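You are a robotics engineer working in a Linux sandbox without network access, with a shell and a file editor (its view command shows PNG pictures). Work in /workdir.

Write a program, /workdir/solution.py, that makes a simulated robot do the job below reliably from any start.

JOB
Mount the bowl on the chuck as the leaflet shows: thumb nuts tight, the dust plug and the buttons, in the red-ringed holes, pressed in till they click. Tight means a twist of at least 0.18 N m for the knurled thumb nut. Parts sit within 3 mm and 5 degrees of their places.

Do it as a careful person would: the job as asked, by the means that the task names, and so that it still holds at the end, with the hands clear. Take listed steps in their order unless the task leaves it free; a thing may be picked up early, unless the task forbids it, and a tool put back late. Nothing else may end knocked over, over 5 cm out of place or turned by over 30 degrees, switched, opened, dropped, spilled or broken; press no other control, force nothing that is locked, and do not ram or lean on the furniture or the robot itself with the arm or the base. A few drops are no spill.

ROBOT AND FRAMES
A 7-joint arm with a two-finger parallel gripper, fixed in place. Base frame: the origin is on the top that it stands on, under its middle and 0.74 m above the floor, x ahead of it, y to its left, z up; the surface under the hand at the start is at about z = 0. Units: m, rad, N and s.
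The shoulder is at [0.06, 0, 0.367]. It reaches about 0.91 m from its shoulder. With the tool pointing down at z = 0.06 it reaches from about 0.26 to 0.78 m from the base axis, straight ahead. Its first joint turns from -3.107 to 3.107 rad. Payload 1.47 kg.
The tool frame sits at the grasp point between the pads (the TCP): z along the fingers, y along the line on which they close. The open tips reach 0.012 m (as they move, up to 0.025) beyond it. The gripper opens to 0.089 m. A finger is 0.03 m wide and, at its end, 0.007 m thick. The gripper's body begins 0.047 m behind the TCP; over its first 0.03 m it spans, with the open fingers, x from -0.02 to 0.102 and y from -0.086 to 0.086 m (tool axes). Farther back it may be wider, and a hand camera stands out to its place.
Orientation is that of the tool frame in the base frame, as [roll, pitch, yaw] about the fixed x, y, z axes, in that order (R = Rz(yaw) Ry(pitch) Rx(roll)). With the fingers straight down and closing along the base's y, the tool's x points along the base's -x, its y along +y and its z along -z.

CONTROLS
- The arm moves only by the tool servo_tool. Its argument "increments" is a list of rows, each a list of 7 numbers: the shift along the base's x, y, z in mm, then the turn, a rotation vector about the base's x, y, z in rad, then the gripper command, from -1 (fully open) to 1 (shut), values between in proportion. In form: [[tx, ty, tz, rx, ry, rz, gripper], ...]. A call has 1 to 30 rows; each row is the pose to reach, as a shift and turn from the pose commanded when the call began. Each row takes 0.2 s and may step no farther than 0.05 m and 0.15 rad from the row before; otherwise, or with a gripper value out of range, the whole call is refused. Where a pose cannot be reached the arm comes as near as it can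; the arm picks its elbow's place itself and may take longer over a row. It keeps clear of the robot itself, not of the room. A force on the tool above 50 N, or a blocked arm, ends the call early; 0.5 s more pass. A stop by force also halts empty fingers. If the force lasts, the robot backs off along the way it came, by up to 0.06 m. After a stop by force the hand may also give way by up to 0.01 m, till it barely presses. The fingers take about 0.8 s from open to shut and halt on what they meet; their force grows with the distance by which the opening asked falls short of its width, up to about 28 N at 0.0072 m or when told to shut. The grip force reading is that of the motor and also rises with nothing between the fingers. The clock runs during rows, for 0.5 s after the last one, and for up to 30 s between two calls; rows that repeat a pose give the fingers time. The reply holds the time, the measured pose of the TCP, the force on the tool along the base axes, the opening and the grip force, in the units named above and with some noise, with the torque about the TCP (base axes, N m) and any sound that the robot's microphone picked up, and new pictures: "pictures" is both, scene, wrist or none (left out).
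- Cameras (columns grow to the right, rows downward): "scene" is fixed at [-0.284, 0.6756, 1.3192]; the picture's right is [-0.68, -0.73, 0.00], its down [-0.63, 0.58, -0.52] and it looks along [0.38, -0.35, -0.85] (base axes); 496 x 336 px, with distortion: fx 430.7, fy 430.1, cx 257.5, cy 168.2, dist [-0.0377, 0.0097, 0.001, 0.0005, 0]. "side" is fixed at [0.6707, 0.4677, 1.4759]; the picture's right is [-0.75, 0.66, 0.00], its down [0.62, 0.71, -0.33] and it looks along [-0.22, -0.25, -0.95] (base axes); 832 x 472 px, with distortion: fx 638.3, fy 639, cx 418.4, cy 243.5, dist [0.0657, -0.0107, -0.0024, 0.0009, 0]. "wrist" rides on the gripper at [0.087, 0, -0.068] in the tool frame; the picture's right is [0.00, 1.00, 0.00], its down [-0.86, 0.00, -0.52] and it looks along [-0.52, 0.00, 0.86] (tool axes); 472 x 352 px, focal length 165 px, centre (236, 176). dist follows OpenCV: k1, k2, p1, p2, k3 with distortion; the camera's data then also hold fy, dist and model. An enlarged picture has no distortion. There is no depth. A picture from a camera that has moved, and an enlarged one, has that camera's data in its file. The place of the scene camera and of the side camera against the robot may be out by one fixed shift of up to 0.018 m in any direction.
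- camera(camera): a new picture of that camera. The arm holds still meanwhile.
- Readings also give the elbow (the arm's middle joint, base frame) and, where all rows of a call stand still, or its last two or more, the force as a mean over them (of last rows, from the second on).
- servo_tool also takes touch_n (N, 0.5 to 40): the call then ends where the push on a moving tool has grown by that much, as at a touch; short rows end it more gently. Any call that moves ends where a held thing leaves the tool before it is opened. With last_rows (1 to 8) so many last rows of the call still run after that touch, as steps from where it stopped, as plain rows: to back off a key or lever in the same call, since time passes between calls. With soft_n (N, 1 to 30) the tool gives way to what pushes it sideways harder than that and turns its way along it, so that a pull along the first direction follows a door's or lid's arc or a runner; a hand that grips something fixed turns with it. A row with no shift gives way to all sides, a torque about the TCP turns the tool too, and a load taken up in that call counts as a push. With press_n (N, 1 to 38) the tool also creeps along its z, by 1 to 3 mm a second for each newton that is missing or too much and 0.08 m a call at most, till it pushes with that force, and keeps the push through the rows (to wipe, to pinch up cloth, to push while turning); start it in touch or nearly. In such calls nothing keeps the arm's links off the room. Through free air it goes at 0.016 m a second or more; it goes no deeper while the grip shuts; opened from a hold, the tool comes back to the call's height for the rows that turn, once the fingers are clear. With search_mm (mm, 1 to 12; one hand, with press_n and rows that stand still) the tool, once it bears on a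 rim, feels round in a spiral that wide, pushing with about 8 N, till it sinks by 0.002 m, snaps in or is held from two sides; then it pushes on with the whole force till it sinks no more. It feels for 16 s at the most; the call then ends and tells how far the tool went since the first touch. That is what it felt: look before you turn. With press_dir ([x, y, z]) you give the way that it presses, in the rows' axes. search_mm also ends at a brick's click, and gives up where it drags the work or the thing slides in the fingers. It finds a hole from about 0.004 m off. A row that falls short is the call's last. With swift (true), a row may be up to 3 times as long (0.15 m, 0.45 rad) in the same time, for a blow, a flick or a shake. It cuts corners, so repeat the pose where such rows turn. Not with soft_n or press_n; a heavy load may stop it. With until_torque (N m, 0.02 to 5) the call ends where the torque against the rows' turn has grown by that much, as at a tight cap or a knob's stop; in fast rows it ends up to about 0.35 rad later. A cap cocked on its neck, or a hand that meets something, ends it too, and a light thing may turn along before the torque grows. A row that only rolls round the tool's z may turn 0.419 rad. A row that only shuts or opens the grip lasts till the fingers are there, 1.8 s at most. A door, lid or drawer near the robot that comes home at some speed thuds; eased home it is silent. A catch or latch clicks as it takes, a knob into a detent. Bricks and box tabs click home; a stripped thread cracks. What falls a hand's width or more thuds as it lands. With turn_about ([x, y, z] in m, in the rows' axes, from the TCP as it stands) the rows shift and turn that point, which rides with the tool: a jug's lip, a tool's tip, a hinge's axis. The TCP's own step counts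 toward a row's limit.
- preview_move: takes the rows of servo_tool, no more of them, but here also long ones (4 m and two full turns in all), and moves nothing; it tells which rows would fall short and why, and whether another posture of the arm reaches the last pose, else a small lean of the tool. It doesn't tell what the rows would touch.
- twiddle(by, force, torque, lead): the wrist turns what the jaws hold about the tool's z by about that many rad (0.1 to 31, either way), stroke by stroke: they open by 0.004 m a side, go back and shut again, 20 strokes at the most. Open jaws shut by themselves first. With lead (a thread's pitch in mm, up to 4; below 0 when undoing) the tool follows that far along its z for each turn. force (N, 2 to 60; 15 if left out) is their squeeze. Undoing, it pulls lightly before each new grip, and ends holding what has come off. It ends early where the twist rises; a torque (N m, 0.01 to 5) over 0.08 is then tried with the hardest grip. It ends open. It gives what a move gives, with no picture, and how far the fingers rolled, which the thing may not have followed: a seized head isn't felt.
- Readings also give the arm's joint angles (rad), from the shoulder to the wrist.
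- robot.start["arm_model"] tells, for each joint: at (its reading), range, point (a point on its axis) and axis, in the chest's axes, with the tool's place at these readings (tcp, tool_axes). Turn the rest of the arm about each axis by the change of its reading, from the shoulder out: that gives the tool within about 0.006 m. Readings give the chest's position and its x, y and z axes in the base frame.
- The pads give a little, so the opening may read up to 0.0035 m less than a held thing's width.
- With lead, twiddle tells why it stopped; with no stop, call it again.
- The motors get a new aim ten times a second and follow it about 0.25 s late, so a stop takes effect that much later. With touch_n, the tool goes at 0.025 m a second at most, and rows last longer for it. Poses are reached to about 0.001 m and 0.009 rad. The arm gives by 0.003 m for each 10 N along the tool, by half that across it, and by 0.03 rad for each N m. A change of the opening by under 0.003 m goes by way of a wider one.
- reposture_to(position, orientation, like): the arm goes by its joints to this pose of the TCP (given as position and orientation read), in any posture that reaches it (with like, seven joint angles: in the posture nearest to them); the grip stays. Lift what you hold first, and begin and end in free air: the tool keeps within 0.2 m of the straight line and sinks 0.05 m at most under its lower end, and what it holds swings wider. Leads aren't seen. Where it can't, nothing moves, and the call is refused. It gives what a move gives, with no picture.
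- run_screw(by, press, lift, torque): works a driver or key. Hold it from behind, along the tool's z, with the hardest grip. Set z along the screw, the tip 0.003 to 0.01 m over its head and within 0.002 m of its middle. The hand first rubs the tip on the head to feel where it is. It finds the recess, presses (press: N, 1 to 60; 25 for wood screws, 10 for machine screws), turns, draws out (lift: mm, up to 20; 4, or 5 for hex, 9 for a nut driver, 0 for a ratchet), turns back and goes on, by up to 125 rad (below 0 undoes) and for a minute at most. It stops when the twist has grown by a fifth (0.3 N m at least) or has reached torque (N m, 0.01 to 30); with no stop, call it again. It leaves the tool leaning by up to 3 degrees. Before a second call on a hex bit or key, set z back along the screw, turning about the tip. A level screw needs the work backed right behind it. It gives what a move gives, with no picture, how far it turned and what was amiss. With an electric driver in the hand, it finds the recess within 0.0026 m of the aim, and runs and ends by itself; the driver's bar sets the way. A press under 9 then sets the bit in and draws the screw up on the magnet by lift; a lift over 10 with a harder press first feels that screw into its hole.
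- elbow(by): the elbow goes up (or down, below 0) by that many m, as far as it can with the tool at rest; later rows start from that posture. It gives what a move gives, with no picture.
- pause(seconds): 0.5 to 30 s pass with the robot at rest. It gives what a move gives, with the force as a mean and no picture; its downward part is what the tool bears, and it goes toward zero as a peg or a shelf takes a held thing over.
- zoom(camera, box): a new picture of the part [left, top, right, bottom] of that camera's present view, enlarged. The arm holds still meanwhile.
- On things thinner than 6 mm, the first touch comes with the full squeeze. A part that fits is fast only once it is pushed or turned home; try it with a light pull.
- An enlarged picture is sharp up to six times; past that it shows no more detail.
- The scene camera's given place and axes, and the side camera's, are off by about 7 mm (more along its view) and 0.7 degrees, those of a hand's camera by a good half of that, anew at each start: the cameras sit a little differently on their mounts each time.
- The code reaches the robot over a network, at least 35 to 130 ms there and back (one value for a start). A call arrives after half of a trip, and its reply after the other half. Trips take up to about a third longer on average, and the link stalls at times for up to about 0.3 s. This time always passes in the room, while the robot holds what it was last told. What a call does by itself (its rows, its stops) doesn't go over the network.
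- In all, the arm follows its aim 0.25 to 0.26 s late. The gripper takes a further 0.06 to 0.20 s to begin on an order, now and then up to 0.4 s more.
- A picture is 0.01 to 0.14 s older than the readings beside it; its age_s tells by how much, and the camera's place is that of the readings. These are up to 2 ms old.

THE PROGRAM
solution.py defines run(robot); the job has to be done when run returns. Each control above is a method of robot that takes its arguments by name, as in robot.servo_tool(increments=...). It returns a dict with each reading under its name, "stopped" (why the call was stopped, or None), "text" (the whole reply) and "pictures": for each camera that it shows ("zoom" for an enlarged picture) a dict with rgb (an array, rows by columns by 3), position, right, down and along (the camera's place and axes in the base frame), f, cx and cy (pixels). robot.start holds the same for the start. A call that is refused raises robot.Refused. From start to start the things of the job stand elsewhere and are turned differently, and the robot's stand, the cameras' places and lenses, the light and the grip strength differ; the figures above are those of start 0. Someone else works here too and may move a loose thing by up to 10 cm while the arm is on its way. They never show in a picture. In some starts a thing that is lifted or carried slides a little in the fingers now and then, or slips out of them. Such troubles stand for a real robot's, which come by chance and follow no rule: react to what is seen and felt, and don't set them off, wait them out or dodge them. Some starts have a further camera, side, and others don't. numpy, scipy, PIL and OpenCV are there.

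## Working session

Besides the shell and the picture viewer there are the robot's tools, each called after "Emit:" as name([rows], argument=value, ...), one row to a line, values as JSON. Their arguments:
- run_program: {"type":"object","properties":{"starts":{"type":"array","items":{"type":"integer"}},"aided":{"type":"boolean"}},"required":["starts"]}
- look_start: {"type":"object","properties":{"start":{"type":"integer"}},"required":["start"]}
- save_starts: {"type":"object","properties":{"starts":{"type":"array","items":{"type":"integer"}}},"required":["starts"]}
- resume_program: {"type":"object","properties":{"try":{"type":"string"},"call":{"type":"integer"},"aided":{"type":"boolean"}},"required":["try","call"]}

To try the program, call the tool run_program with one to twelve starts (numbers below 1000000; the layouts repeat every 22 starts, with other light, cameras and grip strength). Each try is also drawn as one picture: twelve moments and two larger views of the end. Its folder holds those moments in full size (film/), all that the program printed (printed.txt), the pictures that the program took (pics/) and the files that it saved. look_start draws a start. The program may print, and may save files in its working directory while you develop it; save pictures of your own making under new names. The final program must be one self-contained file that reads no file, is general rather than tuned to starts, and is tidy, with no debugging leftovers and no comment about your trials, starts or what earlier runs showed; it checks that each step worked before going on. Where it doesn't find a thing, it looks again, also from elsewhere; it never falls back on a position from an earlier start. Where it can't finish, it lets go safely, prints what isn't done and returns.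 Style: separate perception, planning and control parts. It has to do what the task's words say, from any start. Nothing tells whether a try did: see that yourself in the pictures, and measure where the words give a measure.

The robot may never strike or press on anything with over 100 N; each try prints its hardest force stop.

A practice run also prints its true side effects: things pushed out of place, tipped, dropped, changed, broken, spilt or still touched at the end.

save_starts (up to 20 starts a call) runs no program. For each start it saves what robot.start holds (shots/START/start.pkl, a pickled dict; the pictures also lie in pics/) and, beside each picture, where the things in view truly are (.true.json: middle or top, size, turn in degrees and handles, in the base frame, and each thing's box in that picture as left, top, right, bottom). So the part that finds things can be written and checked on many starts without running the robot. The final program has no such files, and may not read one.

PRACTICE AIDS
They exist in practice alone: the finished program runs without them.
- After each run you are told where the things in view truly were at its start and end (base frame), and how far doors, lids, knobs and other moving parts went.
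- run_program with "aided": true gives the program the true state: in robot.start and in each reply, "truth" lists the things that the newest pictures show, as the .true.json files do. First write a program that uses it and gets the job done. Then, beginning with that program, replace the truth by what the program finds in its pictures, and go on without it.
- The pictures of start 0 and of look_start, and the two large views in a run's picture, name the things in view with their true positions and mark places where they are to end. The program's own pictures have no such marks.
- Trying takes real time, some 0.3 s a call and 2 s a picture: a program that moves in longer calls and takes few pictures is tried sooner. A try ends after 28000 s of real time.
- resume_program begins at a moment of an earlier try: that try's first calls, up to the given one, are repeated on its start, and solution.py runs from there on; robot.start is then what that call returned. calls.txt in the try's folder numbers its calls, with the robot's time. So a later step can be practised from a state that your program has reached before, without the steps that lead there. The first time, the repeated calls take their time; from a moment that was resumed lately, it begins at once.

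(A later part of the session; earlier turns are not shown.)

```bash
cd /workdir && ls && wc -l src/*.py && cat mk.sh && cat src/e_job.py
```

```text
ba0.py
ba1.py
col0.py
dev.py
devdrop.py
devx.py
dset.py
exp1.py
exp2.py
exp3.py
explib.py
geo.py
kin0.py
kinv.py
kinv2.py
lay.py
lg.sh
meas1.py
mk.sh
mont.py
mosaic0.py
pics
pics.py
runs
shots
solution.py
src
start0
t1.py
t10.py
t11.py
t12.py
t13.py
t14.py
t15.py
t16.py
t17.py
t18.py
t19.py
t2.py
t20.py
t21.py
t22.py
t23.py
t24.py
t25.py
t26.py
t27.py
t3.py
t4.py
t5.py
t6.py
t7.py
t8.py
t9.py
t_plan.py
t_table.py
tmp
  316 src/a_shapes.py
  172 src/b_view.py
  274 src/b_view2.py
  225 src/c_plan.py
  283 src/c_plan2.py
  132 src/d_arm.py
  483 src/e_job.py
 1885 total
#!/bin/bash
cd /workdir
if [ "$1" = final ]; then cat src/[a-e]_*.py > solution.py
else cat src/[a-e]_*.py > solution.py; cat devx.py $1 > tmp/x.py; sed '/^#DEVX/{r tmp/x.py
d}' dev.py >> solution.py; fi
python -c "compile(open('solution.py').read(),'s','exec')" && wc -l solution.py; python -m pyflakes solution.py 2>/dev/null | grep -v redefinition | head


class Handler:
    """Looks for parts, takes them and puts them down."""

    SURVEY_HEIGHT = 0.34

    def __init__(self, robot):
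        self.arm = Arm(robot)
        self.eye = Eye(robot, self.arm)
        self.start_views = [View(picture) for picture in robot.start["pictures"].values()]
        self.scene = Scene(TableMap(self.start_views), [cylinder(shift(), 1.5, 0, 0.27)])
        self.planner = Planner(self.arm.chain, self.scene)
        self.hold = self.taken = None

    # Getting about

    def travel(self, ways):
        """Goes to the beginning of the best way that can be got to, and gives that way, or None."""
        arm, tried, blocked = self.arm, [], []
        for way in ways:
            if len(tried) == 6 or len(blocked) == 2:
                break
            if (any(Router.length(way.posture, posture) < 0.15 for posture in tried)
                    or any(np.abs(way.poses[0] - tool).max() < 0.4 for tool in blocked)):
                continue
            tried.append(way.posture)
            opening = min(arm.asked_opening, way.opening)
            route = self.planner.route(arm.posture, way.posture, self.hold.balls() if self.hold else hand_balls(opening))
            if not route:
                continue
            arm.open_to(opening)
            if self.follow(route):
                if not self.hold:
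                    arm.open_to(way.opening)
                return way
            blocked.append(way.poses[0])
        return None

    def follow(self, route):
        """Passes the postures of a route; tells whether it could. Where the hand meets something, it goes back."""
        for posture in route:
            last = self.arm.posture
            arrived = self.arm.swing(posture)
            self.check_grip()
            if self.arm.force > 8:
                self.arm.swing(last)
                return False
            if not arrived:
                return False
        return True

    def check_grip(self):
        if self.hold and not self.arm.holds(self.hold.width):
            raise Setback(f"the {self.hold.kind.name} is not in the fingers")

    def go_to(self, tool):
        """Brings the open hand to a pose in free air; tells whether it could."""
        ways = self.planner.followable([Way(tool[None], 0)], self.arm.posture, hand_balls(FULL_OPENING))
        return self.travel(ways) is not None

    def face(self, point, distance, without=None, unlike=None):
        """Brings the camera to where it sees a point; tells whether it could."""
        return self.travel(self.planner.viewpoints(point, distance, self.arm.posture, without, unlike)) is not None

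    # Looking

    def survey(self, side=-1):
        """Sweeps the camera round over the table; gives the views."""
        views = []
        for azimuth in np.radians(np.arange(-125, 150, 25)):
            point = ARM_FOOT + polar(0.36, azimuth)
            tool = shift(*point, self.SURVEY_HEIGHT) @ tool_down(azimuth + side * np.pi / 2, 0.15)
            if self.scene.table.inside(point) > -0.03 and self.go_to(tool):
                views += self.eye.halves()
        return views

    def learn_scene(self):
        """Finds the table, the leaflet, the chuck and the loose things; gives the chuck's frame."""
        self.arm.rise_to(self.SURVEY_HEIGHT + 0.01, step=0.03)
        views = []
        for side in (-1, 1):
            views += self.survey(side)
            table = self.scene.table = TableMap(views)
            for view in self.start_views:
                table.note(view)
            middle, leaflet = find_chuck(views, table), find_leaflet(views, table)
            if middle is None or leaflet is None:
                continue
            self.scene.fixed = leaflet_solids(leaflet) + [cylinder(shift(*middle), BOARD_RADIUS, 0, STUD_TOP)]
            views += self.circle(np.r_[middle, BOARD_TOP])
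            fit = calibrate(views, middle)
            if fit is not None:
                chuck, self.eye.seat = fit
                views = [self.eye.corrected(view) for view in views]
                self.scene.table = TableMap(views)
                self.scene.fixed = leaflet_solids(leaflet) + chuck_solids(chuck)
                for view in views:
                    self.scene.note(view)
                return chuck
        raise Stuck("the chuck or the leaflet was not found")

    def circle(self, middle):
        """Views of the chuck with the hand turned many ways."""
        views, outward = [], bearing(middle[:2] - ARM_FOOT)
        for turn, tilt, ray, distance in ((-2.2, 0, 0.15, 0.3), (-1.1, 0.35, 0.15, 0.27), (0, 0, 0.15, 0.28),
                                          (1.1, -0.2, 0.15, 0.3), (2.2, 0.2, 0.15, 0.3), (2.8, 0, 0.15, 0.25)):
            if self.go_to(aimed_at(middle, outward + turn, tilt, ray, distance)):
                views.append(self.eye.close_up(middle, 0.16))
        return views

    def look_round(self, point, distance=0.28):
        if self.face(point, distance):
            self.scene.note(self.eye.close_up(point, 0.2))

    def search(self, kind):
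        """Looks for more parts of a kind: where the table is yet unseen, then all over it again."""
        for side in (None, 1, -1):
            if side is not None:
                self.scene.table.bare[:] = False
                for view in self.survey(side):
                    self.scene.note(view)
            points, looked = self.scene.table.points, np.zeros_like(self.scene.table.bare)
            for _ in range(12):
                if self.scene.loose(kind):
                    return
                depth = cv2.distanceTransform((self.scene.unseen() & ~looked).astype(np.uint8), cv2.DIST_L2, 3)
                if not depth.any():
                    break
                point = points[np.unravel_index(depth.argmax(), depth.shape)]
                looked |= np.linalg.norm(points - point, axis=-1) < 0.07
                self.look_round(point + 0.01 * UP)
        if not self.scene.loose(kind):
            raise Stuck(f"no further {kind.name} was found")

    def inspect(self, thing):
        """Looks at a part and its neighbours from two sides, and notes just how they stand."""
        kind, middle, wide, close, sight = thing.kind, thing.middle, [], [], None
        for _ in range(2):
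            if not self.face(middle, 0.17 + 0.8 * kind.radius, thing, sight):
                break
            wide.append(self.eye.close_up(middle, 0.13 + 0.5 * kind.radius))
            self.scene.note(wide[-1])
            if thing not in self.scene.things:
                raise Setback(f"the {kind.name} is not where it was")
            close.append(self.eye.close_up(thing.middle, 0.035 + kind.radius))
            sight = (middle - close[-1].position) / np.linalg.norm(middle - close[-1].position)
        if not close:
            raise Setback(f"the {kind.name} cannot be looked at")
        found, match = measure(close, thing, 0.015)
        if match < (0.4 if kind.topples else 0.7):
            self.scene.things.remove(thing)
            raise Setback(f"what was taken for a {kind.name} is none")
        thing.adopt(found)
        for other in self.scene.things:
            if other is not thing and other.blur > 0.0005 and np.linalg.norm(other.middle - thing.middle) < 0.1 + other.kind.radius:
                found, match = measure(wide, other, 0.012, fine=False)
                if match > (0.4 if other.kind.topples else 0.62):
                    other.adopt(found)

    # Taking and leaving

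    def take(self, thing, seat):
        """Takes an inspected part, for its seat or to put it down in a better way."""
        if thing.askew and thing.failures < 3:
            raise NoHold(f"the {thing.kind.name} stands askew")
        arm, ways = self.arm, self.planner.take(thing, seat, self.arm.posture)
        can_leave = functools.cache(lambda hold: hold.ends == "seated" or bool(self.planner.put_down(thing, hold, arm.posture)))
        way = self.travel(way for way in ways if can_leave(way.hold))
        if way is None:
            raise NoHold(f"the {thing.kind.name} cannot be reached")
        hover, near, goal, aside, away = way.poses
        if bare_share(self.eye.close_up(thing.middle, 0.035 + thing.kind.radius), thing) > 0.3:
            raise Setback(f"the {thing.kind.name} is not where it was")
        if not (arm.move(near, touch_n=5) and arm.move(goal, 0.005, touch_n=4)):
            arm.move(near, 0.01)
            arm.move(hover)
            raise Setback(f"the fingers could not get round the {thing.kind.name}")
        arm.shut()
        self.scene.things.remove(thing)
        self.hold, self.taken = replace(way.hold, tool=way.hold.tool @ np.linalg.inv(goal) @ arm.tool), thing
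        if not arm.holds(way.hold.width):
            self.hold = None
            arm.open_to(way.opening)
        arm.move(aside, 0.005)
        arm.move(away, 0.012)
        if self.hold is None:
            raise Setback(f"the fingers did not close on the {thing.kind.name} as they should")
        self.check_grip()

    def jaw_has_slid(self):
        """Looks at the held jaw, and notes how it sits in the fingers if that has changed."""
        tool = self.arm.tool
        frame = tool @ np.linalg.inv(self.hold.tool)
        found = jaw_in_hand(self.eye.close_up(frame[:3, 3], 1.1 * JAW.radius + 0.012), tool, frame)
        move, turn = pose_gap(frame, frame if found is None else found)
        if np.linalg.norm(move) < 0.0012 and np.linalg.norm(turn) < 0.035:
            return False
        self.hold = replace(self.hold, tool=np.linalg.inv(found) @ tool)
        return True

    def carry(self, plan):
        """Carries the held part to the beginning of the best of the planned ways; gives that way, or None.

        A jaw may tip in the fingers. The other parts hang straight, and how far they sank is felt when they land."""
        for _ in range(4):
            way = self.travel(plan())
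            if way is None or self.hold.kind is not JAW or not self.jaw_has_slid():
                break
        return way

    def put_down(self):
        """Puts the held part on a free spot of the table; gives it as it should then stand."""
        arm, thing = self.arm, self.taken
        if self.hold.ends == "seated":
            self.hold = replace(self.hold, ends="upright")
        way = self.carry(lambda: self.planner.put_down(thing, self.hold, arm.posture))
        if way is None:
            raise Stuck(f"there is no way to put the {thing.kind.name} down")
        _, near, goal, aside, away = way.poses
        if arm.move(near, touch_n=4) and arm.move(shift(z=0.006) @ goal, 0.005, touch_n=3):
            arm.move(shift(z=-0.005) @ goal, 0.0005, touch_n=1.5)
        self.check_grip()
        self.let_go(way.opening)
        moves = thing.moves + (way.thing.stance == thing.stance)
        placed = replace(way.thing, blur=0.002, failures=thing.failures, moves=moves)
        self.scene.things.append(placed)
        arm.move(aside, 0.008)
        arm.move(away)
        return placed

    def let_go(self, opening):
        self.arm.open_to(opening)
        self.hold = None

    def make_room(self, thing):
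        """Pushes a part toward more room, or else takes away the part next to it."""
        arm = self.arm
        way = self.travel(self.planner.shoves(thing, arm.posture))
        if way is not None:
            _, near, start, end, aside, away = way.poses
            if arm.move(near, touch_n=5) and arm.move(start, 0.005, touch_n=3):
                arm.move(end, 0.003, touch_n=8)
            arm.move(shift(*pose_gap(end, aside)[0]) @ arm.aim, 0.008)
            arm.rise_to(away[2, 3])
            return
        gaps = {other: np.linalg.norm(other.middle - thing.middle) - other.kind.radius - thing.kind.radius
                for other in self.scene.things if other is not thing and other.kind is not PEG_BOARD}
        other = min(gaps, key=lambda other: gaps[other] + 0.02 * other.failures, default=None)
        if other is not None and gaps[other] < 0.06:
            other.failures += 1
            self.inspect(other)
            self.take(other, None)
            self.put_down()

    def still_holds(self):
        """Whether the taken part is between the fingers at all, if perhaps turned."""
        self.hold = replace(self.hold, width=self.arm.opening) if self.hold and self.arm.opening > 0.002 else None
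        return self.hold is not None

    def recover(self, thing, setback):
        """Empties the hand after a setback with a part, and looks again at where it happened."""
        thing.failures += 1
        place = thing.spot[:3, 3]
        while self.hold or setback:
            no_hold, setback = isinstance(setback, NoHold), None
            if self.hold and not self.still_holds():
                place = self.arm.tool[:3, 3] * (1, 1, 0)
            with contextlib.suppress(Setback):
                self.arm.rise_to(0.2 if self.hold else 0.13)
                if self.hold:
                    place = self.put_down().spot[:3, 3]
                elif no_hold:
                    self.make_room(thing)
        self.look_round(place + 0.01 * UP)

    def stand_clear(self):
        """Sets down what the hand still holds, and lifts the hand."""
        with contextlib.suppress(Setback, Stuck):
            if self.still_holds():
                self.put_down()
        if self.still_holds():
            self.arm.move(shift(z=-lowest(self.arm.tool[None], self.hold.balls())[0]) @ self.arm.aim, 0.005, touch_n=3)
            self.let_go(self.hold.width + 0.01)
        self.arm.rise_to(0.3, 0.02)


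class Job(Handler):
    """The leaflet's steps."""

    def run(self):
        self.chuck = self.learn_scene()
        self.seats = seats_on(self.chuck)
        self.clear_round_chuck()
        for seat in self.seats:
            if seat is self.seats_of(BUTTON)[0]:
                self.find_red_holes()
            self.mount(seat)

    def seats_of(self, kind):
        return [seat for seat in self.seats if seat.kind is kind]

    def left_to_do(self):
        mounted = collections.Counter(seat.kind for seat in self.scene.mounted)
        return [f"{kind.name} ({kind.count - mounted[kind]})" for kind in PARTS if mounted[kind] < kind.count]

    def from_chuck(self, thing):
        return np.linalg.norm(thing.spot[:2, 3] - self.chuck[:2, 3])

    def clear_round_chuck(self):
        """Moves away the small parts that would be hard to get at once the jaws are on."""
        for thing in self.scene.loose(NUT) + self.scene.loose(BUTTON):
            if self.from_chuck(thing) > 0.2 or thing not in self.scene.things:
                continue
            try:
                self.inspect(thing)
                self.scene.mounted = self.seats[:-1]
                ways = self.planner.take(thing, self.seats_of(thing.kind)[0], self.arm.posture)
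                self.scene.mounted = []
                if not ways or ways[0].cost > 4:
                    self.take(thing, None)
                    self.put_down()
            except Setback as setback:
                self.recover(thing, setback)

    def mount(self, seat):
        """Finds a part for the seat, stands it up if need be, and makes it fast there."""
        kind, thing = seat.kind, None
        for _ in range(16):
            if not self.scene.loose(kind):
                self.search(kind)
            if thing not in self.scene.things:
                thing = min(self.scene.loose(kind), key=lambda thing: (thing.failures, self.from_chuck(thing)))
            try:
                self.inspect(thing)
                self.take(thing, seat)
                if self.hold.ends == "seated":
                    return self.fit(seat)
                thing = self.put_down()
            except Setback as setback:
                self.recover(thing, setback)
                thing = None
        raise Stuck(f"a {kind.name} could not be mounted")

    def fit(self, seat):
        """Brings the held part to its seat, makes it fast there, and checks that it is."""
        arm, kind, clicks = self.arm, seat.kind, self.arm.clicks
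        for _ in range(2):
            way = self.carry(lambda: self.planner.seat(seat, [self.hold], arm.posture))
            if way is None:
                raise Setback(f"the {kind.name} cannot be brought over its seat")
            if self.insert(kind, way.poses[2]):
                break
            self.withdraw(way, 0.004)
        else:
            raise Setback(f"the {kind.name} does not go onto its seat")
        if kind is NUT:
            self.screw_down(seat, way)
        else:
            self.let_go(way.opening)
            self.withdraw(way)
        if kind.clicks and arm.clicks == clicks:
            self.press_home(seat)
        self.scene.mounted.append(seat)
        if kind is JAW:
            self.look_at_rings(seat)
        elif kind is not NUT and not self.is_seen_on(seat):
            self.scene.mounted.remove(seat)
            raise Setback(f"the {kind.name} is not on its seat")

    def withdraw(self, way, step=0.008):
        self.arm.move(shift(z=way.poses[-1][2, 3] - self.arm.aim[2, 3]) @ self.arm.aim, step)

    def insert(self, kind, goal):
        """Lowers the held part onto its stud or into its hole; tells whether it went in."""
        arm, clicks = self.arm, self.arm.clicks

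        def left():
            self.check_grip()
            return arm.tool[2, 3] - goal[2, 3]

        if not arm.move(shift(z=kind.lead_in + 0.008) @ goal, 0.005, touch_n=4):
            return False
        arm.move(shift(z=-0.004) @ goal, 0.001, touch_n=3)
        if kind is NUT:
            if left() > kind.lead_in - 0.001:
                arm.feel_for_hole(8, 3)
            return left() < kind.lead_in + 0.002
        within = 0.003 if kind is JAW else 0.55 * kind.lead_in
        for _ in range(2):
            if left() > within and arm.clicks == clicks:
                arm.feel_for_hole(8 if kind is BOWL else 12, 4)
            if kind.clicks and left() < kind.lead_in and arm.clicks == clicks:
                arm.move(shift(z=-0.008) @ goal, 0.001, touch_n=18)
        return left() < within or arm.clicks > clicks

    def screw_down(self, seat, way):
        """Turns the nut on its stud till it is tight, and feels whether it is down on its jaw."""
        goal = way.poses[2]
        for _ in range(3):
            tight = self.tighten(goal)
            self.let_go(NUT.width + 0.008)
            self.withdraw(way)
            excess = self.press_top(seat, 3)
            if excess < -0.002:
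                raise Setback("the thumb nut is not on its stud")
            if tight and excess < 0.0015:
                return
            self.arm.open_to(NUT.width + 0.012)
            self.arm.move(way.poses[-1])
            self.arm.move(shift(z=excess) @ goal, 0.005, touch_n=4)
        raise Stuck("a thumb nut does not get tight on its jaw")

    def tighten(self, goal):
        """Turns the nut down, with the tool no lower than at the goal; tells whether it got tight."""
        for torque in (0.25,) * 5 + (0.21,) * 2:
            following = self.arm.tool[2, 3] > goal[2, 3] + 0.001
            stopped = self.arm.twiddle(31, 1000 * THREAD_PITCH if following else 0.1, torque)["stopped"]
            if stopped:
                return "torque" in stopped
        return False

    def press_home(self, seat):
        """Presses on a part that is in its hole till it clicks, or is felt to be all the way down."""
        clicks = self.arm.clicks
        for force in (25, 35):
            excess = self.press_top(seat, force)
            if self.arm.clicks > clicks:
                return
        if excess > 0.001:
            raise Stuck(f"a {seat.kind.name} does not click home")

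    def press_top(self, seat, force):
        """Presses on a mounted part with the shut fingertips; gives how far it stands over its seat."""
        arm, top = self.arm, seat.frame[2, 3] + seat.kind.height
        arm.shut()
        goal = shift(*seat.frame[:2, 3], top + tip_reach(0)) @ tool_down(bearing(arm.tool[:, 0]))
        start = shift(z=arm.aim[2, 3] - goal[2, 3]) @ goal
        arm.move(start)
        if arm.move(shift(z=0.004) @ goal, 0.005, touch_n=4):
            arm.move(shift(z=-0.002 - 0.0004 * force) @ goal, 0.001, touch_n=force)
        excess = arm.tool[2, 3] - goal[2, 3]
        arm.move(start, 0.015)
        return excess

    def views_of(self, point, radius, without):
        """Pictures of a place on the chuck, each from another side, for as long as they are asked for."""
        sight = None
        for _ in range(3):
            if self.face(point, 0.12 + radius, without, sight):
                view = self.eye.close_up(point, radius)
                sight = (point - view.position) / np.linalg.norm(point - view.position)
                yield view

    def is_seen_on(self, seat):
        """Looks whether the part that was just let go is on its seat."""
        radius = 0.02 + seat.kind.radius
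        views = itertools.chain([self.eye.close_up(seat.middle, radius)], self.views_of(seat.middle, radius, seat))
        return any(shows_mounted(view, seat) for view in views)

    def look_at_rings(self, jaw):
        """The middles of the red rings of a jaw on its seat."""
        for view in self.views_of(apply(jaw.frame, RED_HOLES.mean(0)), 0.05, jaw):
            rings = red_rings(view, jaw.frame, 0.004)
            if all(ring is not None for ring in rings):
                return rings
        raise Stuck("a jaw's red rings are not where they belong")

    def find_red_holes(self):
        """Puts the buttons' seats into the red rings, and the bowl's in the middle of them."""
        rings = [ring for jaw in self.seats_of(JAW) for ring in self.look_at_rings(jaw)]
        for button, ring in zip(self.seats_of(BUTTON), rings):
            button.spot = shift(*ring - BUTTON_PIN * UP)
        self.seats_of(BOWL)[0].spot[:2, 3] = np.mean(rings, 0)[:2]


def run(robot):
    job = Job(robot)
    try:
        job.run()
    except (Stuck, robot.Refused) as trouble:
        print(f"Stopped, as {trouble}. Not mounted: {', '.join(job.left_to_do())}.")
    job.stand_clear()
```

```bash
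cd /workdir && cat src/a_shapes.py src/d_arm.py
```

```text
"""Mount the bowl on the chuck as the leaflet shows.

The order of work is: dust plug, four jaws, four thumb nuts, eight buttons, bowl.
The file has four parts: shapes, perception, planning and control.
Poses are 4 x 4 matrices in the base frame; units are m, rad and N.
"""
import collections
import contextlib
import functools
import itertools
from dataclasses import dataclass, replace

import cv2
import numpy as np
from scipy.optimize import least_squares
from scipy.spatial.transform import Rotation

# =============================================================================
# Shapes: poses, solids, and the measures of the robot and of the parts
# =============================================================================

UP = np.array([0.0, 0.0, 1.0])


def pose(position=(0, 0, 0), rotvec=(0, 0, 0)):
    matrix = np.eye(4)
    matrix[:3, :3] = Rotation.from_rotvec(np.array(rotvec, float)).as_matrix()
    matrix[:3, 3] = position
    return matrix


def shift(x=0.0, y=0.0, z=0.0):
    return pose((x, y, z))


def spin(angle):
    return pose(rotvec=(0, 0, angle))


def pitch(angle):
    return pose(rotvec=(0, angle, 0))


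def apply(matrix, points):
    return np.asarray(points, float) @ matrix[:3, :3].T + matrix[:3, 3]


def wrap(angle):
    return (angle + np.pi) % (2 * np.pi) - np.pi


def polar(radius, angle):
    return np.stack([radius * np.cos(angle), radius * np.sin(angle)], -1)


def bearing(vector):
    return np.arctan2(vector[1], vector[0])


def pose_gap(start, goal):
    """Shift and rotation vector, in base axes, that lead from one pose to another."""
    turn = Rotation.from_matrix(goal[:3, :3] @ start[:3, :3].T).as_rotvec()
    return goal[:3, 3] - start[:3, 3], turn


def tool_down(heading, tilt=0.0):
    """Fingers down with the camera's side at `heading`; `tilt` swings the tips that way."""
    return spin(heading) @ pitch(-tilt) @ np.diag([1.0, -1.0, -1.0, 1.0])


def lathe(*profile):
    """Points on the circles of a turned shape, given as (radius, z) pairs."""
    angles = np.linspace(0, 2 * np.pi, 32, endpoint=False)
    return np.vstack([np.c_[polar(radius, angles), np.full(32, z)] for radius, z in profile])


def prism(corners, height):
    return np.array([(x, y, z) for x, y in corners for z in (0, height)])


class Solid:
    """A box (three half sizes) or a cylinder along its z (radius and half length)."""

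    def __init__(self, frame, half):
        self.frame, self.half = frame, np.array(half, float)
        self.inverse = np.linalg.inv(frame)
        self.top = frame[2, 3] + np.abs(frame[2, :3]) @ (half if len(half) == 3 else (half[0], *half))

    def distance(self, points):
        x, y, z = np.abs(self.inverse[:3, :3] @ np.reshape(points, (-1, 3)).T + self.inverse[:3, 3:])
        local = (x, y, z) if len(self.half) == 3 else (np.sqrt(x * x + y * y), z)
        beyond = np.array(local) - self.half[:, None]
        distance = np.sqrt((np.maximum(beyond, 0) ** 2).sum(0)) + np.minimum(beyond.max(0), 0)
        return distance.reshape(np.shape(points)[:-1])

    def outline(self):
        """Points whose convex hull is the solid, close enough together to be clipped."""
        if len(self.half) == 2:
            heights = np.linspace(-self.half[1], self.half[1], int(self.half[1] / 0.02) + 2)
            return apply(self.frame, lathe(*[(self.half[0], z) for z in heights]))
        ticks = [np.linspace(-half, half, int(half / 0.02) + 2) for half in self.half]
        return apply(self.frame, list(itertools.product(*ticks)))


def box(frame, low, high):
    low, high = np.array(low), np.array(high)
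    return Solid(frame @ shift(*(low + high) / 2), (high - low) / 2)


def cylinder(frame, radius, bottom, top):
    return Solid(frame @ shift(z=(bottom + top) / 2), (radius, (top - bottom) / 2))


# The robot.
ARM_FOOT = np.array([0.06, 0.0])
FULL_OPENING = 0.0889
PAD_HALF_WIDTH = 0.015
CAMERA_ON_TOOL = np.array([0.087, 0.0, -0.068])
PINCH = shift(z=0.018)
STAND = [
    box(shift(), (-0.137, -0.131, 0.06), (0.136, 0.216, 0.10)),
    cylinder(shift(), 0.125, 0.0, 0.06),
    cylinder(shift(*ARM_FOOT), 0.064, 0.10, 0.13),
    cylinder(shift(*ARM_FOOT), 0.052, 0.10, 0.28),
    cylinder(shift(-0.105, 0.18), 0.04, 0.10, 0.13),
    cylinder(shift(-0.105, 0.18), 0.023, 0.10, 0.82),
    cylinder(shift(-0.095, 0.18), 0.07, 0.80, 0.93),
]
# Balls that cover the arm when it points straight up: link, x, y, z, radius.
ARM_BALLS = np.array([
    (0, 0.06, 0, 0.30, 0.05), (0, 0.06, 0, 0.367, 0.056),
    (1, 0.06, 0.08, 0.367, 0.055), (1, 0.06, 0.08, 0.43, 0.05), (1, 0.06, 0.06, 0.485, 0.05),
    (1, 0.06, 0.01, 0.52, 0.05), (1, 0.06, 0, 0.57, 0.047),
    (2, 0.075, 0.01, 0.61, 0.05), (2, 0.1125, 0.025, 0.66, 0.052),
    (3, 0.1125, -0.075, 0.66, 0.056), (3, 0.08, -0.08, 0.71, 0.052),
    (3, 0.045, -0.055, 0.755, 0.05), (3, 0.035, 0, 0.785, 0.045), (3, 0.035, 0, 0.83, 0.043),
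    (4, 0.035, -0.01, 0.875, 0.04), (4, 0.035, -0.04, 0.915, 0.035),
    (4, 0.035, -0.055, 0.96, 0.035), (4, 0.035, -0.04, 1.0, 0.047),
    (5, 0.035, 0.02, 1.0, 0.05), (5, -0.041, 0, 0.99, 0.05), (5, -0.041, 0, 1.05, 0.047),
    (6, -0.041, 0, 1.09, 0.045),
])


def tip_reach(opening):
    """How far the fingertips stand beyond the TCP at this opening."""
    return 0.055 * np.sqrt(1 - ((opening - 0.018) / 0.11) ** 2) - 0.0299


def hand_balls(opening):
    """Balls (x, y, z, radius) that cover the gripper and its camera, in the tool frame."""
    tip, balls = tip_reach(opening), []
    for side in (-1, 1):
        for back, thick in ((0, 0.007), (0.008, 0.007), (0.016, 0.012), (0.026, 0.013), (0.038, 0.014)):
            for x, y in itertools.product(np.linspace(-PAD_HALF_WIDTH, PAD_HALF_WIDTH, 4), (0, thick)):
                balls.append((x, side * (opening / 2 + y), tip - back, 0))
        balls.append((0, side * (opening / 2 + 0.014), tip - 0.048, 0.015))
        balls.append((0, side * (opening / 2 + 0.028), tip - 0.064, 0.016))
        balls.append((0, side * (opening / 4 + 0.034), tip / 2 - 0.075, 0.017))
        balls.append((0, side * 0.02, -0.067, 0.022))
        balls.append((0, side * 0.022, -0.10, 0.034))
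    balls += [(0, 0, -0.13, 0.04), (0.055, 0, -0.11, 0.022)]
    balls += [(x, y, z, 0.014) for x, z in ((0.075, -0.066), (0.094, -0.08), (0.085, -0.095))
              for y in (-0.011, 0.011)]
    return np.array(balls)


def hand_pieces(opening):
    """Convex sets of points that cover what the hand camera sees of the gripper."""
    balls, cube = hand_balls(opening), np.array(list(itertools.product((-1, 1), repeat=3)))
    corners = balls[:, None, :3] + np.maximum(0.85 * balls[:, None, 3:], 0.0015) * cube
    fingers = [corners[(balls[:, 3] == 0) & (side * balls[:, 1] > 0)].reshape(-1, 3) for side in (-1, 1)]
    return fingers + list(corners[(balls[:, 3] > 0) & (balls[:, 0] == 0)])


# The chuck, about its middle on the table, with x along a slide.
BOARD_RADIUS, BOARD_TOP = 0.125, 0.016
SCREW_CIRCLE, SCREW_HEAD = 0.110, 0.004
CHUCK_FACE, SLIDE_TOP, JAW_TOP = 0.080, 0.088, 0.098
PIN_AT, STUD_AT, STUD_TOP = 0.024, 0.046, 0.110


def chuck_solids(frame):
    """The chuck without any of the loose parts."""
    solids = [cylinder(frame, BOARD_RADIUS, 0, BOARD_TOP), cylinder(frame, 0.058, 0, CHUCK_FACE)]
    for quarter in range(4):
        slide = frame @ spin(quarter * np.pi / 2)
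        solids += [box(slide, (0.017, -0.011, 0.07), (0.063, 0.011, SLIDE_TOP)),
                   cylinder(slide @ shift(STUD_AT), 0.004, SLIDE_TOP, STUD_TOP),
                   cylinder(slide @ shift(0.108), 0.011, 0, SLIDE_TOP)]
    return solids


LEAFLET_WIDTH = 0.45


def leaflet_solids(frame):
    """The tent card; its frame lies in the middle of the front foot, with x leading into it."""
    half = LEAFLET_WIDTH / 2 + 0.01
    return [box(frame @ pitch(0.55), (0, -half, 0), (0.06, half, 0.32)),
            box(frame, (0.11, -half, 0), (0.22, half, 0.17))]


@dataclass(eq=False)
class Kind:
    """A sort of loose thing. Its frame has z up as it is to be mounted, and z = 0 at its foot."""

    name: str
    count: int
    surface: str
    pieces: list                  # convex sets of points
    width: float = 0.0            # between the fingers
    tips_at: float = 0.0          # height of the fingertips in the grasp
    leans: tuple = (0.0,)         # tilts of the tool with which it can be mounted
    is_round: bool = True
    topples: bool = False
    taper: float = 0.0            # slope of its side
    clicks: bool = False
    lead_in: float = 0.0          # how far over its seat it first meets the chuck

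    @property
    def height(self):
        return max(piece[:, 2].max() for piece in self.pieces)

    @property
    def radius(self):
        return max(np.linalg.norm(piece[:, :2], axis=1).max() for piece in self.pieces)

    def rest(self, stance):
        """Its pose over the spot where it rests; lying, its top points along x."""
        if stance == "upright":
            return shift()
        if stance == "inverted":
            return shift(z=self.height) @ pitch(np.pi)
        lying = pitch(np.pi / 2 - self.taper) @ shift(z=-self.pieces[-1][:, 2].mean())
        return shift(z=-apply(lying, self.pieces[-1])[:, 2].min()) @ lying

    def solids(self, frame):
        if self.is_round:
            return [cylinder(frame, piece[:, 0].max(), piece[:, 2].min(), piece[:, 2].max())
                    for piece in self.pieces]
        return [box(frame, piece.min(0), piece.max(0)) for piece in self.pieces]


# A jaw's frame lies at the middle of its outline, with x from the tongue outward.
JAW_AT = 0.069
JAW_HOLES = np.r_[[(PIN_AT, 0), (STUD_AT, 0)],
                  [polar(radius, side * np.pi / 8) for radius in (0.0895, 0.0735, 0.1055) for side in (-1, 1)]]
JAW_HOLES = np.c_[JAW_HOLES - (JAW_AT, 0), np.full(8, 0.010)]
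RED_HOLES = JAW_HOLES[2:4]
JAW_TONGUE = np.array([(0.016, -0.011), (0.02, -0.015), (0.06, -0.015), (0.06, 0.015), (0.02, 0.015), (0.016, 0.011)])
JAW_PLATE = np.r_[[(0.06, 0.0436), (0.06, -0.0436)], polar(0.122, np.radians(np.arange(-36, 37, 9)))]

PLUG_STEM, BUTTON_PIN, BUTTON_CAP, THREAD_PITCH = 0.012, 0.009, 0.0037, 0.0015
HOLE_RADIUS, RING_RADIUS, NUT_BORE, NUT_FOOT = 0.0033, 0.00625, 0.0036, 0.007
LEANS = (0.0, 0.2, -0.2, 0.35, -0.35, 0.5)
PLUG = Kind("dust plug", 1, "red", width=0.025, tips_at=0.025, leans=LEANS, topples=True, clicks=True, lead_in=PLUG_STEM, pieces=[
    lathe((0.0075, 0), (0.0088, 0.002), (0.0088, 0.012)), lathe((0.0125, 0.012), (0.0125, 0.040))])
JAW = Kind("jaw", 4, "steel", width=0.030, tips_at=0.002, leans=LEANS[:5], is_round=False, lead_in=STUD_TOP - SLIDE_TOP, pieces=[
    prism(JAW_TONGUE - (JAW_AT, 0), 0.010), prism(JAW_PLATE - (JAW_AT, 0), 0.010)])
NUT = Kind("thumb nut", 4, "brass", width=0.026, tips_at=0.007, topples=True, lead_in=STUD_TOP - JAW_TOP, pieces=[
    lathe((NUT_FOOT, 0), (0.0127, 0.0055)), lathe((0.0127, 0.0055), (0.0127, 0.017), (0.012, 0.018))])
BUTTON = Kind("button", 8, "black", width=0.0185, tips_at=0.0135, leans=LEANS, topples=True, taper=0.05, clicks=True, lead_in=BUTTON_PIN, pieces=[
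    lathe((0.002, 0), (0.003, 0.001), (0.003, 0.009)),
    lathe((0.0086, 0.009), (0.0088, 0.012), (0.0095, 0.0265), (0.008, 0.029))])
BOWL = Kind("bowl", 1, "cherry", width=0.050, tips_at=0.0605, leans=LEANS, lead_in=0.02, pieces=[
    lathe((0.078, 0), (0.0772, 0.015), (0.0705, 0.03)), lathe((0.0705, 0.03), (0.055, 0.046)),
    lathe((0.055, 0.046), (0.025, 0.059)), lathe((0.025, 0.059), (0.025, 0.070))])
PEG_BOARD = Kind("peg board", 1, "wood", is_round=False, pieces=[
    prism(itertools.product((-0.128, 0.128), (-0.048, 0.048)), 0.018)])
PARTS = (PLUG, JAW, NUT, BUTTON, BOWL)
KINDS = (*PARTS, PEG_BOARD)


@dataclass(eq=False)
class Thing:
    """A loose thing as last seen: the spot where it rests, and how."""

    kind: Kind
    spot: np.ndarray
    stance: str = "upright"
    blur: float = 1.0             # size of a pixel at the thing, in the picture that placed it
    askew: bool = False           # leaning on its cone
    failures: int = 0
    moves: int = 0                # how often it was put elsewhere without being turned

    @property
    def frame(self):
        return self.spot @ self.kind.rest(self.stance)

    @property
    def heading(self):
        return bearing(self.spot[:, 0])

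    @property
    def middle(self):
        return apply(self.frame, (0, 0, self.kind.height / 2))

    def adopt(self, sighting):
        self.spot, self.stance, self.blur, self.askew = sighting.spot, sighting.stance, sighting.blur, sighting.askew

    def pieces(self):
        return [apply(self.frame, piece) for piece in self.kind.pieces]

    def solids(self):
        return self.kind.solids(self.frame)


def seats_on(chuck):
    """Every part where it belongs on the chuck, in the leaflet's order."""
    slides = [chuck @ spin(quarter * np.pi / 2) for quarter in range(4)]
    jaws = [slide @ shift(JAW_AT, 0, SLIDE_TOP) for slide in slides]
    return ([Thing(PLUG, chuck @ shift(z=CHUCK_FACE - PLUG_STEM))]
            + [Thing(JAW, jaw) for jaw in jaws]
            + [Thing(NUT, slide @ shift(STUD_AT, 0, JAW_TOP)) for slide in slides]
            + [Thing(BUTTON, jaw @ shift(*hole - BUTTON_PIN * UP)) for jaw in jaws for hole in RED_HOLES]
            + [Thing(BOWL, chuck @ shift(z=JAW_TOP))])


# =============================================================================
# Control: the arm's motions, the hand camera, and the steps of the job
# =============================================================================

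class Setback(Exception):
    """A step went wrong in a way that calls for a new look and another try."""


class NoHold(Setback):
    """A part cannot be grasped the way it lies."""


class Stuck(Exception):
    """The job cannot go on."""


class Arm:
    """The robot's controls in terms of tool poses and gripper openings.

    `tool` is the measured pose, and `aim` the commanded one, from which the rows of a call count."""

    def __init__(self, robot):
        self.robot = robot
        self.chain = Chain(robot.start)
        self.asked_opening = FULL_OPENING
        self.clicks = 0
        self.note(robot.start)
        self.aim = self.tool

    def note(self, reply):
        self.tool = pose(reply["position"], Rotation.from_euler("xyz", reply["orientation"]).as_rotvec())
        self.posture = np.array(reply["joint angles"])
        self.opening, self.force = reply["grip_width"], np.linalg.norm(reply["force"])
        self.clicks += any(sound in str(reply.get("heard")) for sound in ("snap", "click"))
        return reply

    def _arrived(self, reply, goal):
        """Notes the reply to a move, and tells whether the tool got to its goal."""
        self.note(reply)
        miss = np.linalg.norm(pose_gap(self.tool, goal)[0])
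        self.aim = self.tool if reply["stopped"] or miss > 0.003 else goal
        return not reply["stopped"] and miss < 0.006

    def _rows(self, tools, **options):
        command = float(np.clip(1 - 2 * self.asked_opening / FULL_OPENING, -1, 1))
        gaps = [pose_gap(self.aim, tool) for tool in tools]
        rows = [[*map(float, 1000 * move), *map(float, turn), command] for move, turn in gaps]
        return self.robot.servo_tool(increments=rows, **options)

    def move(self, goal, step=0.03, **options):
        """Moves the tool in a straight line; tells whether it got there without being stopped."""
        start, (move, turn) = self.aim, pose_gap(self.aim, goal)
        count = int(max(np.linalg.norm(move) / step, np.linalg.norm(turn) / 0.12)) + 1
        tools = [pose(start[:3, 3] + share * move, share * turn) @ shift(*-start[:3, 3]) @ start
                 for share in np.arange(1, count + 1) / count]
        calls = [tools[first:first + 30] for first in range(0, count, 30)]
        return all(self._arrived(self._rows(rows, **options), rows[-1]) for rows in calls)

    def rise_to(self, height, step=0.01):
        return self.tool[2, 3] > height or self.move(shift(z=height - self.tool[2, 3]) @ self.aim, step)

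    def swing(self, posture, halvings=3):
        """Goes to a posture by the joints, in shorter legs if need be; tells whether it got there."""
        tool = self.chain.tool_poses(posture)[0]
        angles = Rotation.from_matrix(tool[:3, :3]).as_euler("xyz")
        try:
            reply = self.robot.reposture_to(position=tool[:3, 3].tolist(), orientation=angles.tolist(),
                                            like=posture.tolist())
        except self.robot.Refused:
            if not halvings:
                return self.move(tool)
            return all(self.swing(stop, halvings - 1) for stop in ((self.posture + posture) / 2, posture))
        return self._arrived(reply, tool)

    def open_to(self, opening):
        if opening != self.asked_opening:
            self.asked_opening = opening
            self.note(self._rows([self.aim] * (1 if opening else 2)))

    def shut(self):
        self.open_to(0.0)

    def holds(self, width):
        return width - 0.0045 < self.opening < width + 0.002

    def feel_for_hole(self, force, search_mm):
        """Feels round in a spiral till what the tool holds sinks, and presses that down."""
        self.note(self._rows([self.aim] * 5, press_n=force, press_dir=[0, 0, -1], search_mm=search_mm))
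        self.aim = self.tool

    def twiddle(self, by, lead, torque):
        """Turns what is between the fingers; gives the reply."""
        reply = self.note(self.robot.twiddle(by=by, lead=lead, torque=torque))
        self.aim, self.asked_opening = self.tool, self.opening
        return reply


class Eye:
    """The hand camera. Its pose is reckoned from the tool's, and corrected by its seat on the hand."""

    def __init__(self, robot, arm):
        self.robot, self.arm = robot, arm
        self.lens = View(robot.start["pictures"]["wrist"])
        self.mount = np.linalg.inv(arm.tool) @ self.lens.given
        self.seat = np.eye(4)

    def _take(self, centre, zoom):
        half = self.lens.size / 2 / zoom
        centre = np.clip(centre, half, self.lens.size - half)
        reply = self.robot.zoom(camera="wrist", box=np.r_[centre - half, centre + half].tolist())
        view = View(reply["pictures"]["zoom"], self.lens)
        view.given = self.arm.tool @ self.mount
        view.hand = [apply(self.arm.tool, piece) for piece in hand_pieces(self.arm.opening)]
        return self.corrected(view)

    def corrected(self, view):
        view.frame = view.given @ self.seat
        view.hidden = view.silhouette([solid.outline() for solid in STAND] + view.hand)
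        return view

    def halves(self):
        """The two halves of the view ahead of the fingers."""
        return [self._take((x, 0), 1.68) for x in (0, self.lens.size[0])]

    def close_up(self, point, radius):
        """A picture that just shows this much round a point."""
        frame = self.arm.tool @ self.mount @ self.seat
        distance = np.linalg.norm(point - frame[:3, 3])
        zoom = self.lens.size[1] / 2 / self.lens.focal[0] * distance / radius
        return self._take(self.lens.project(point, frame), np.clip(zoom, 1, 6))
```

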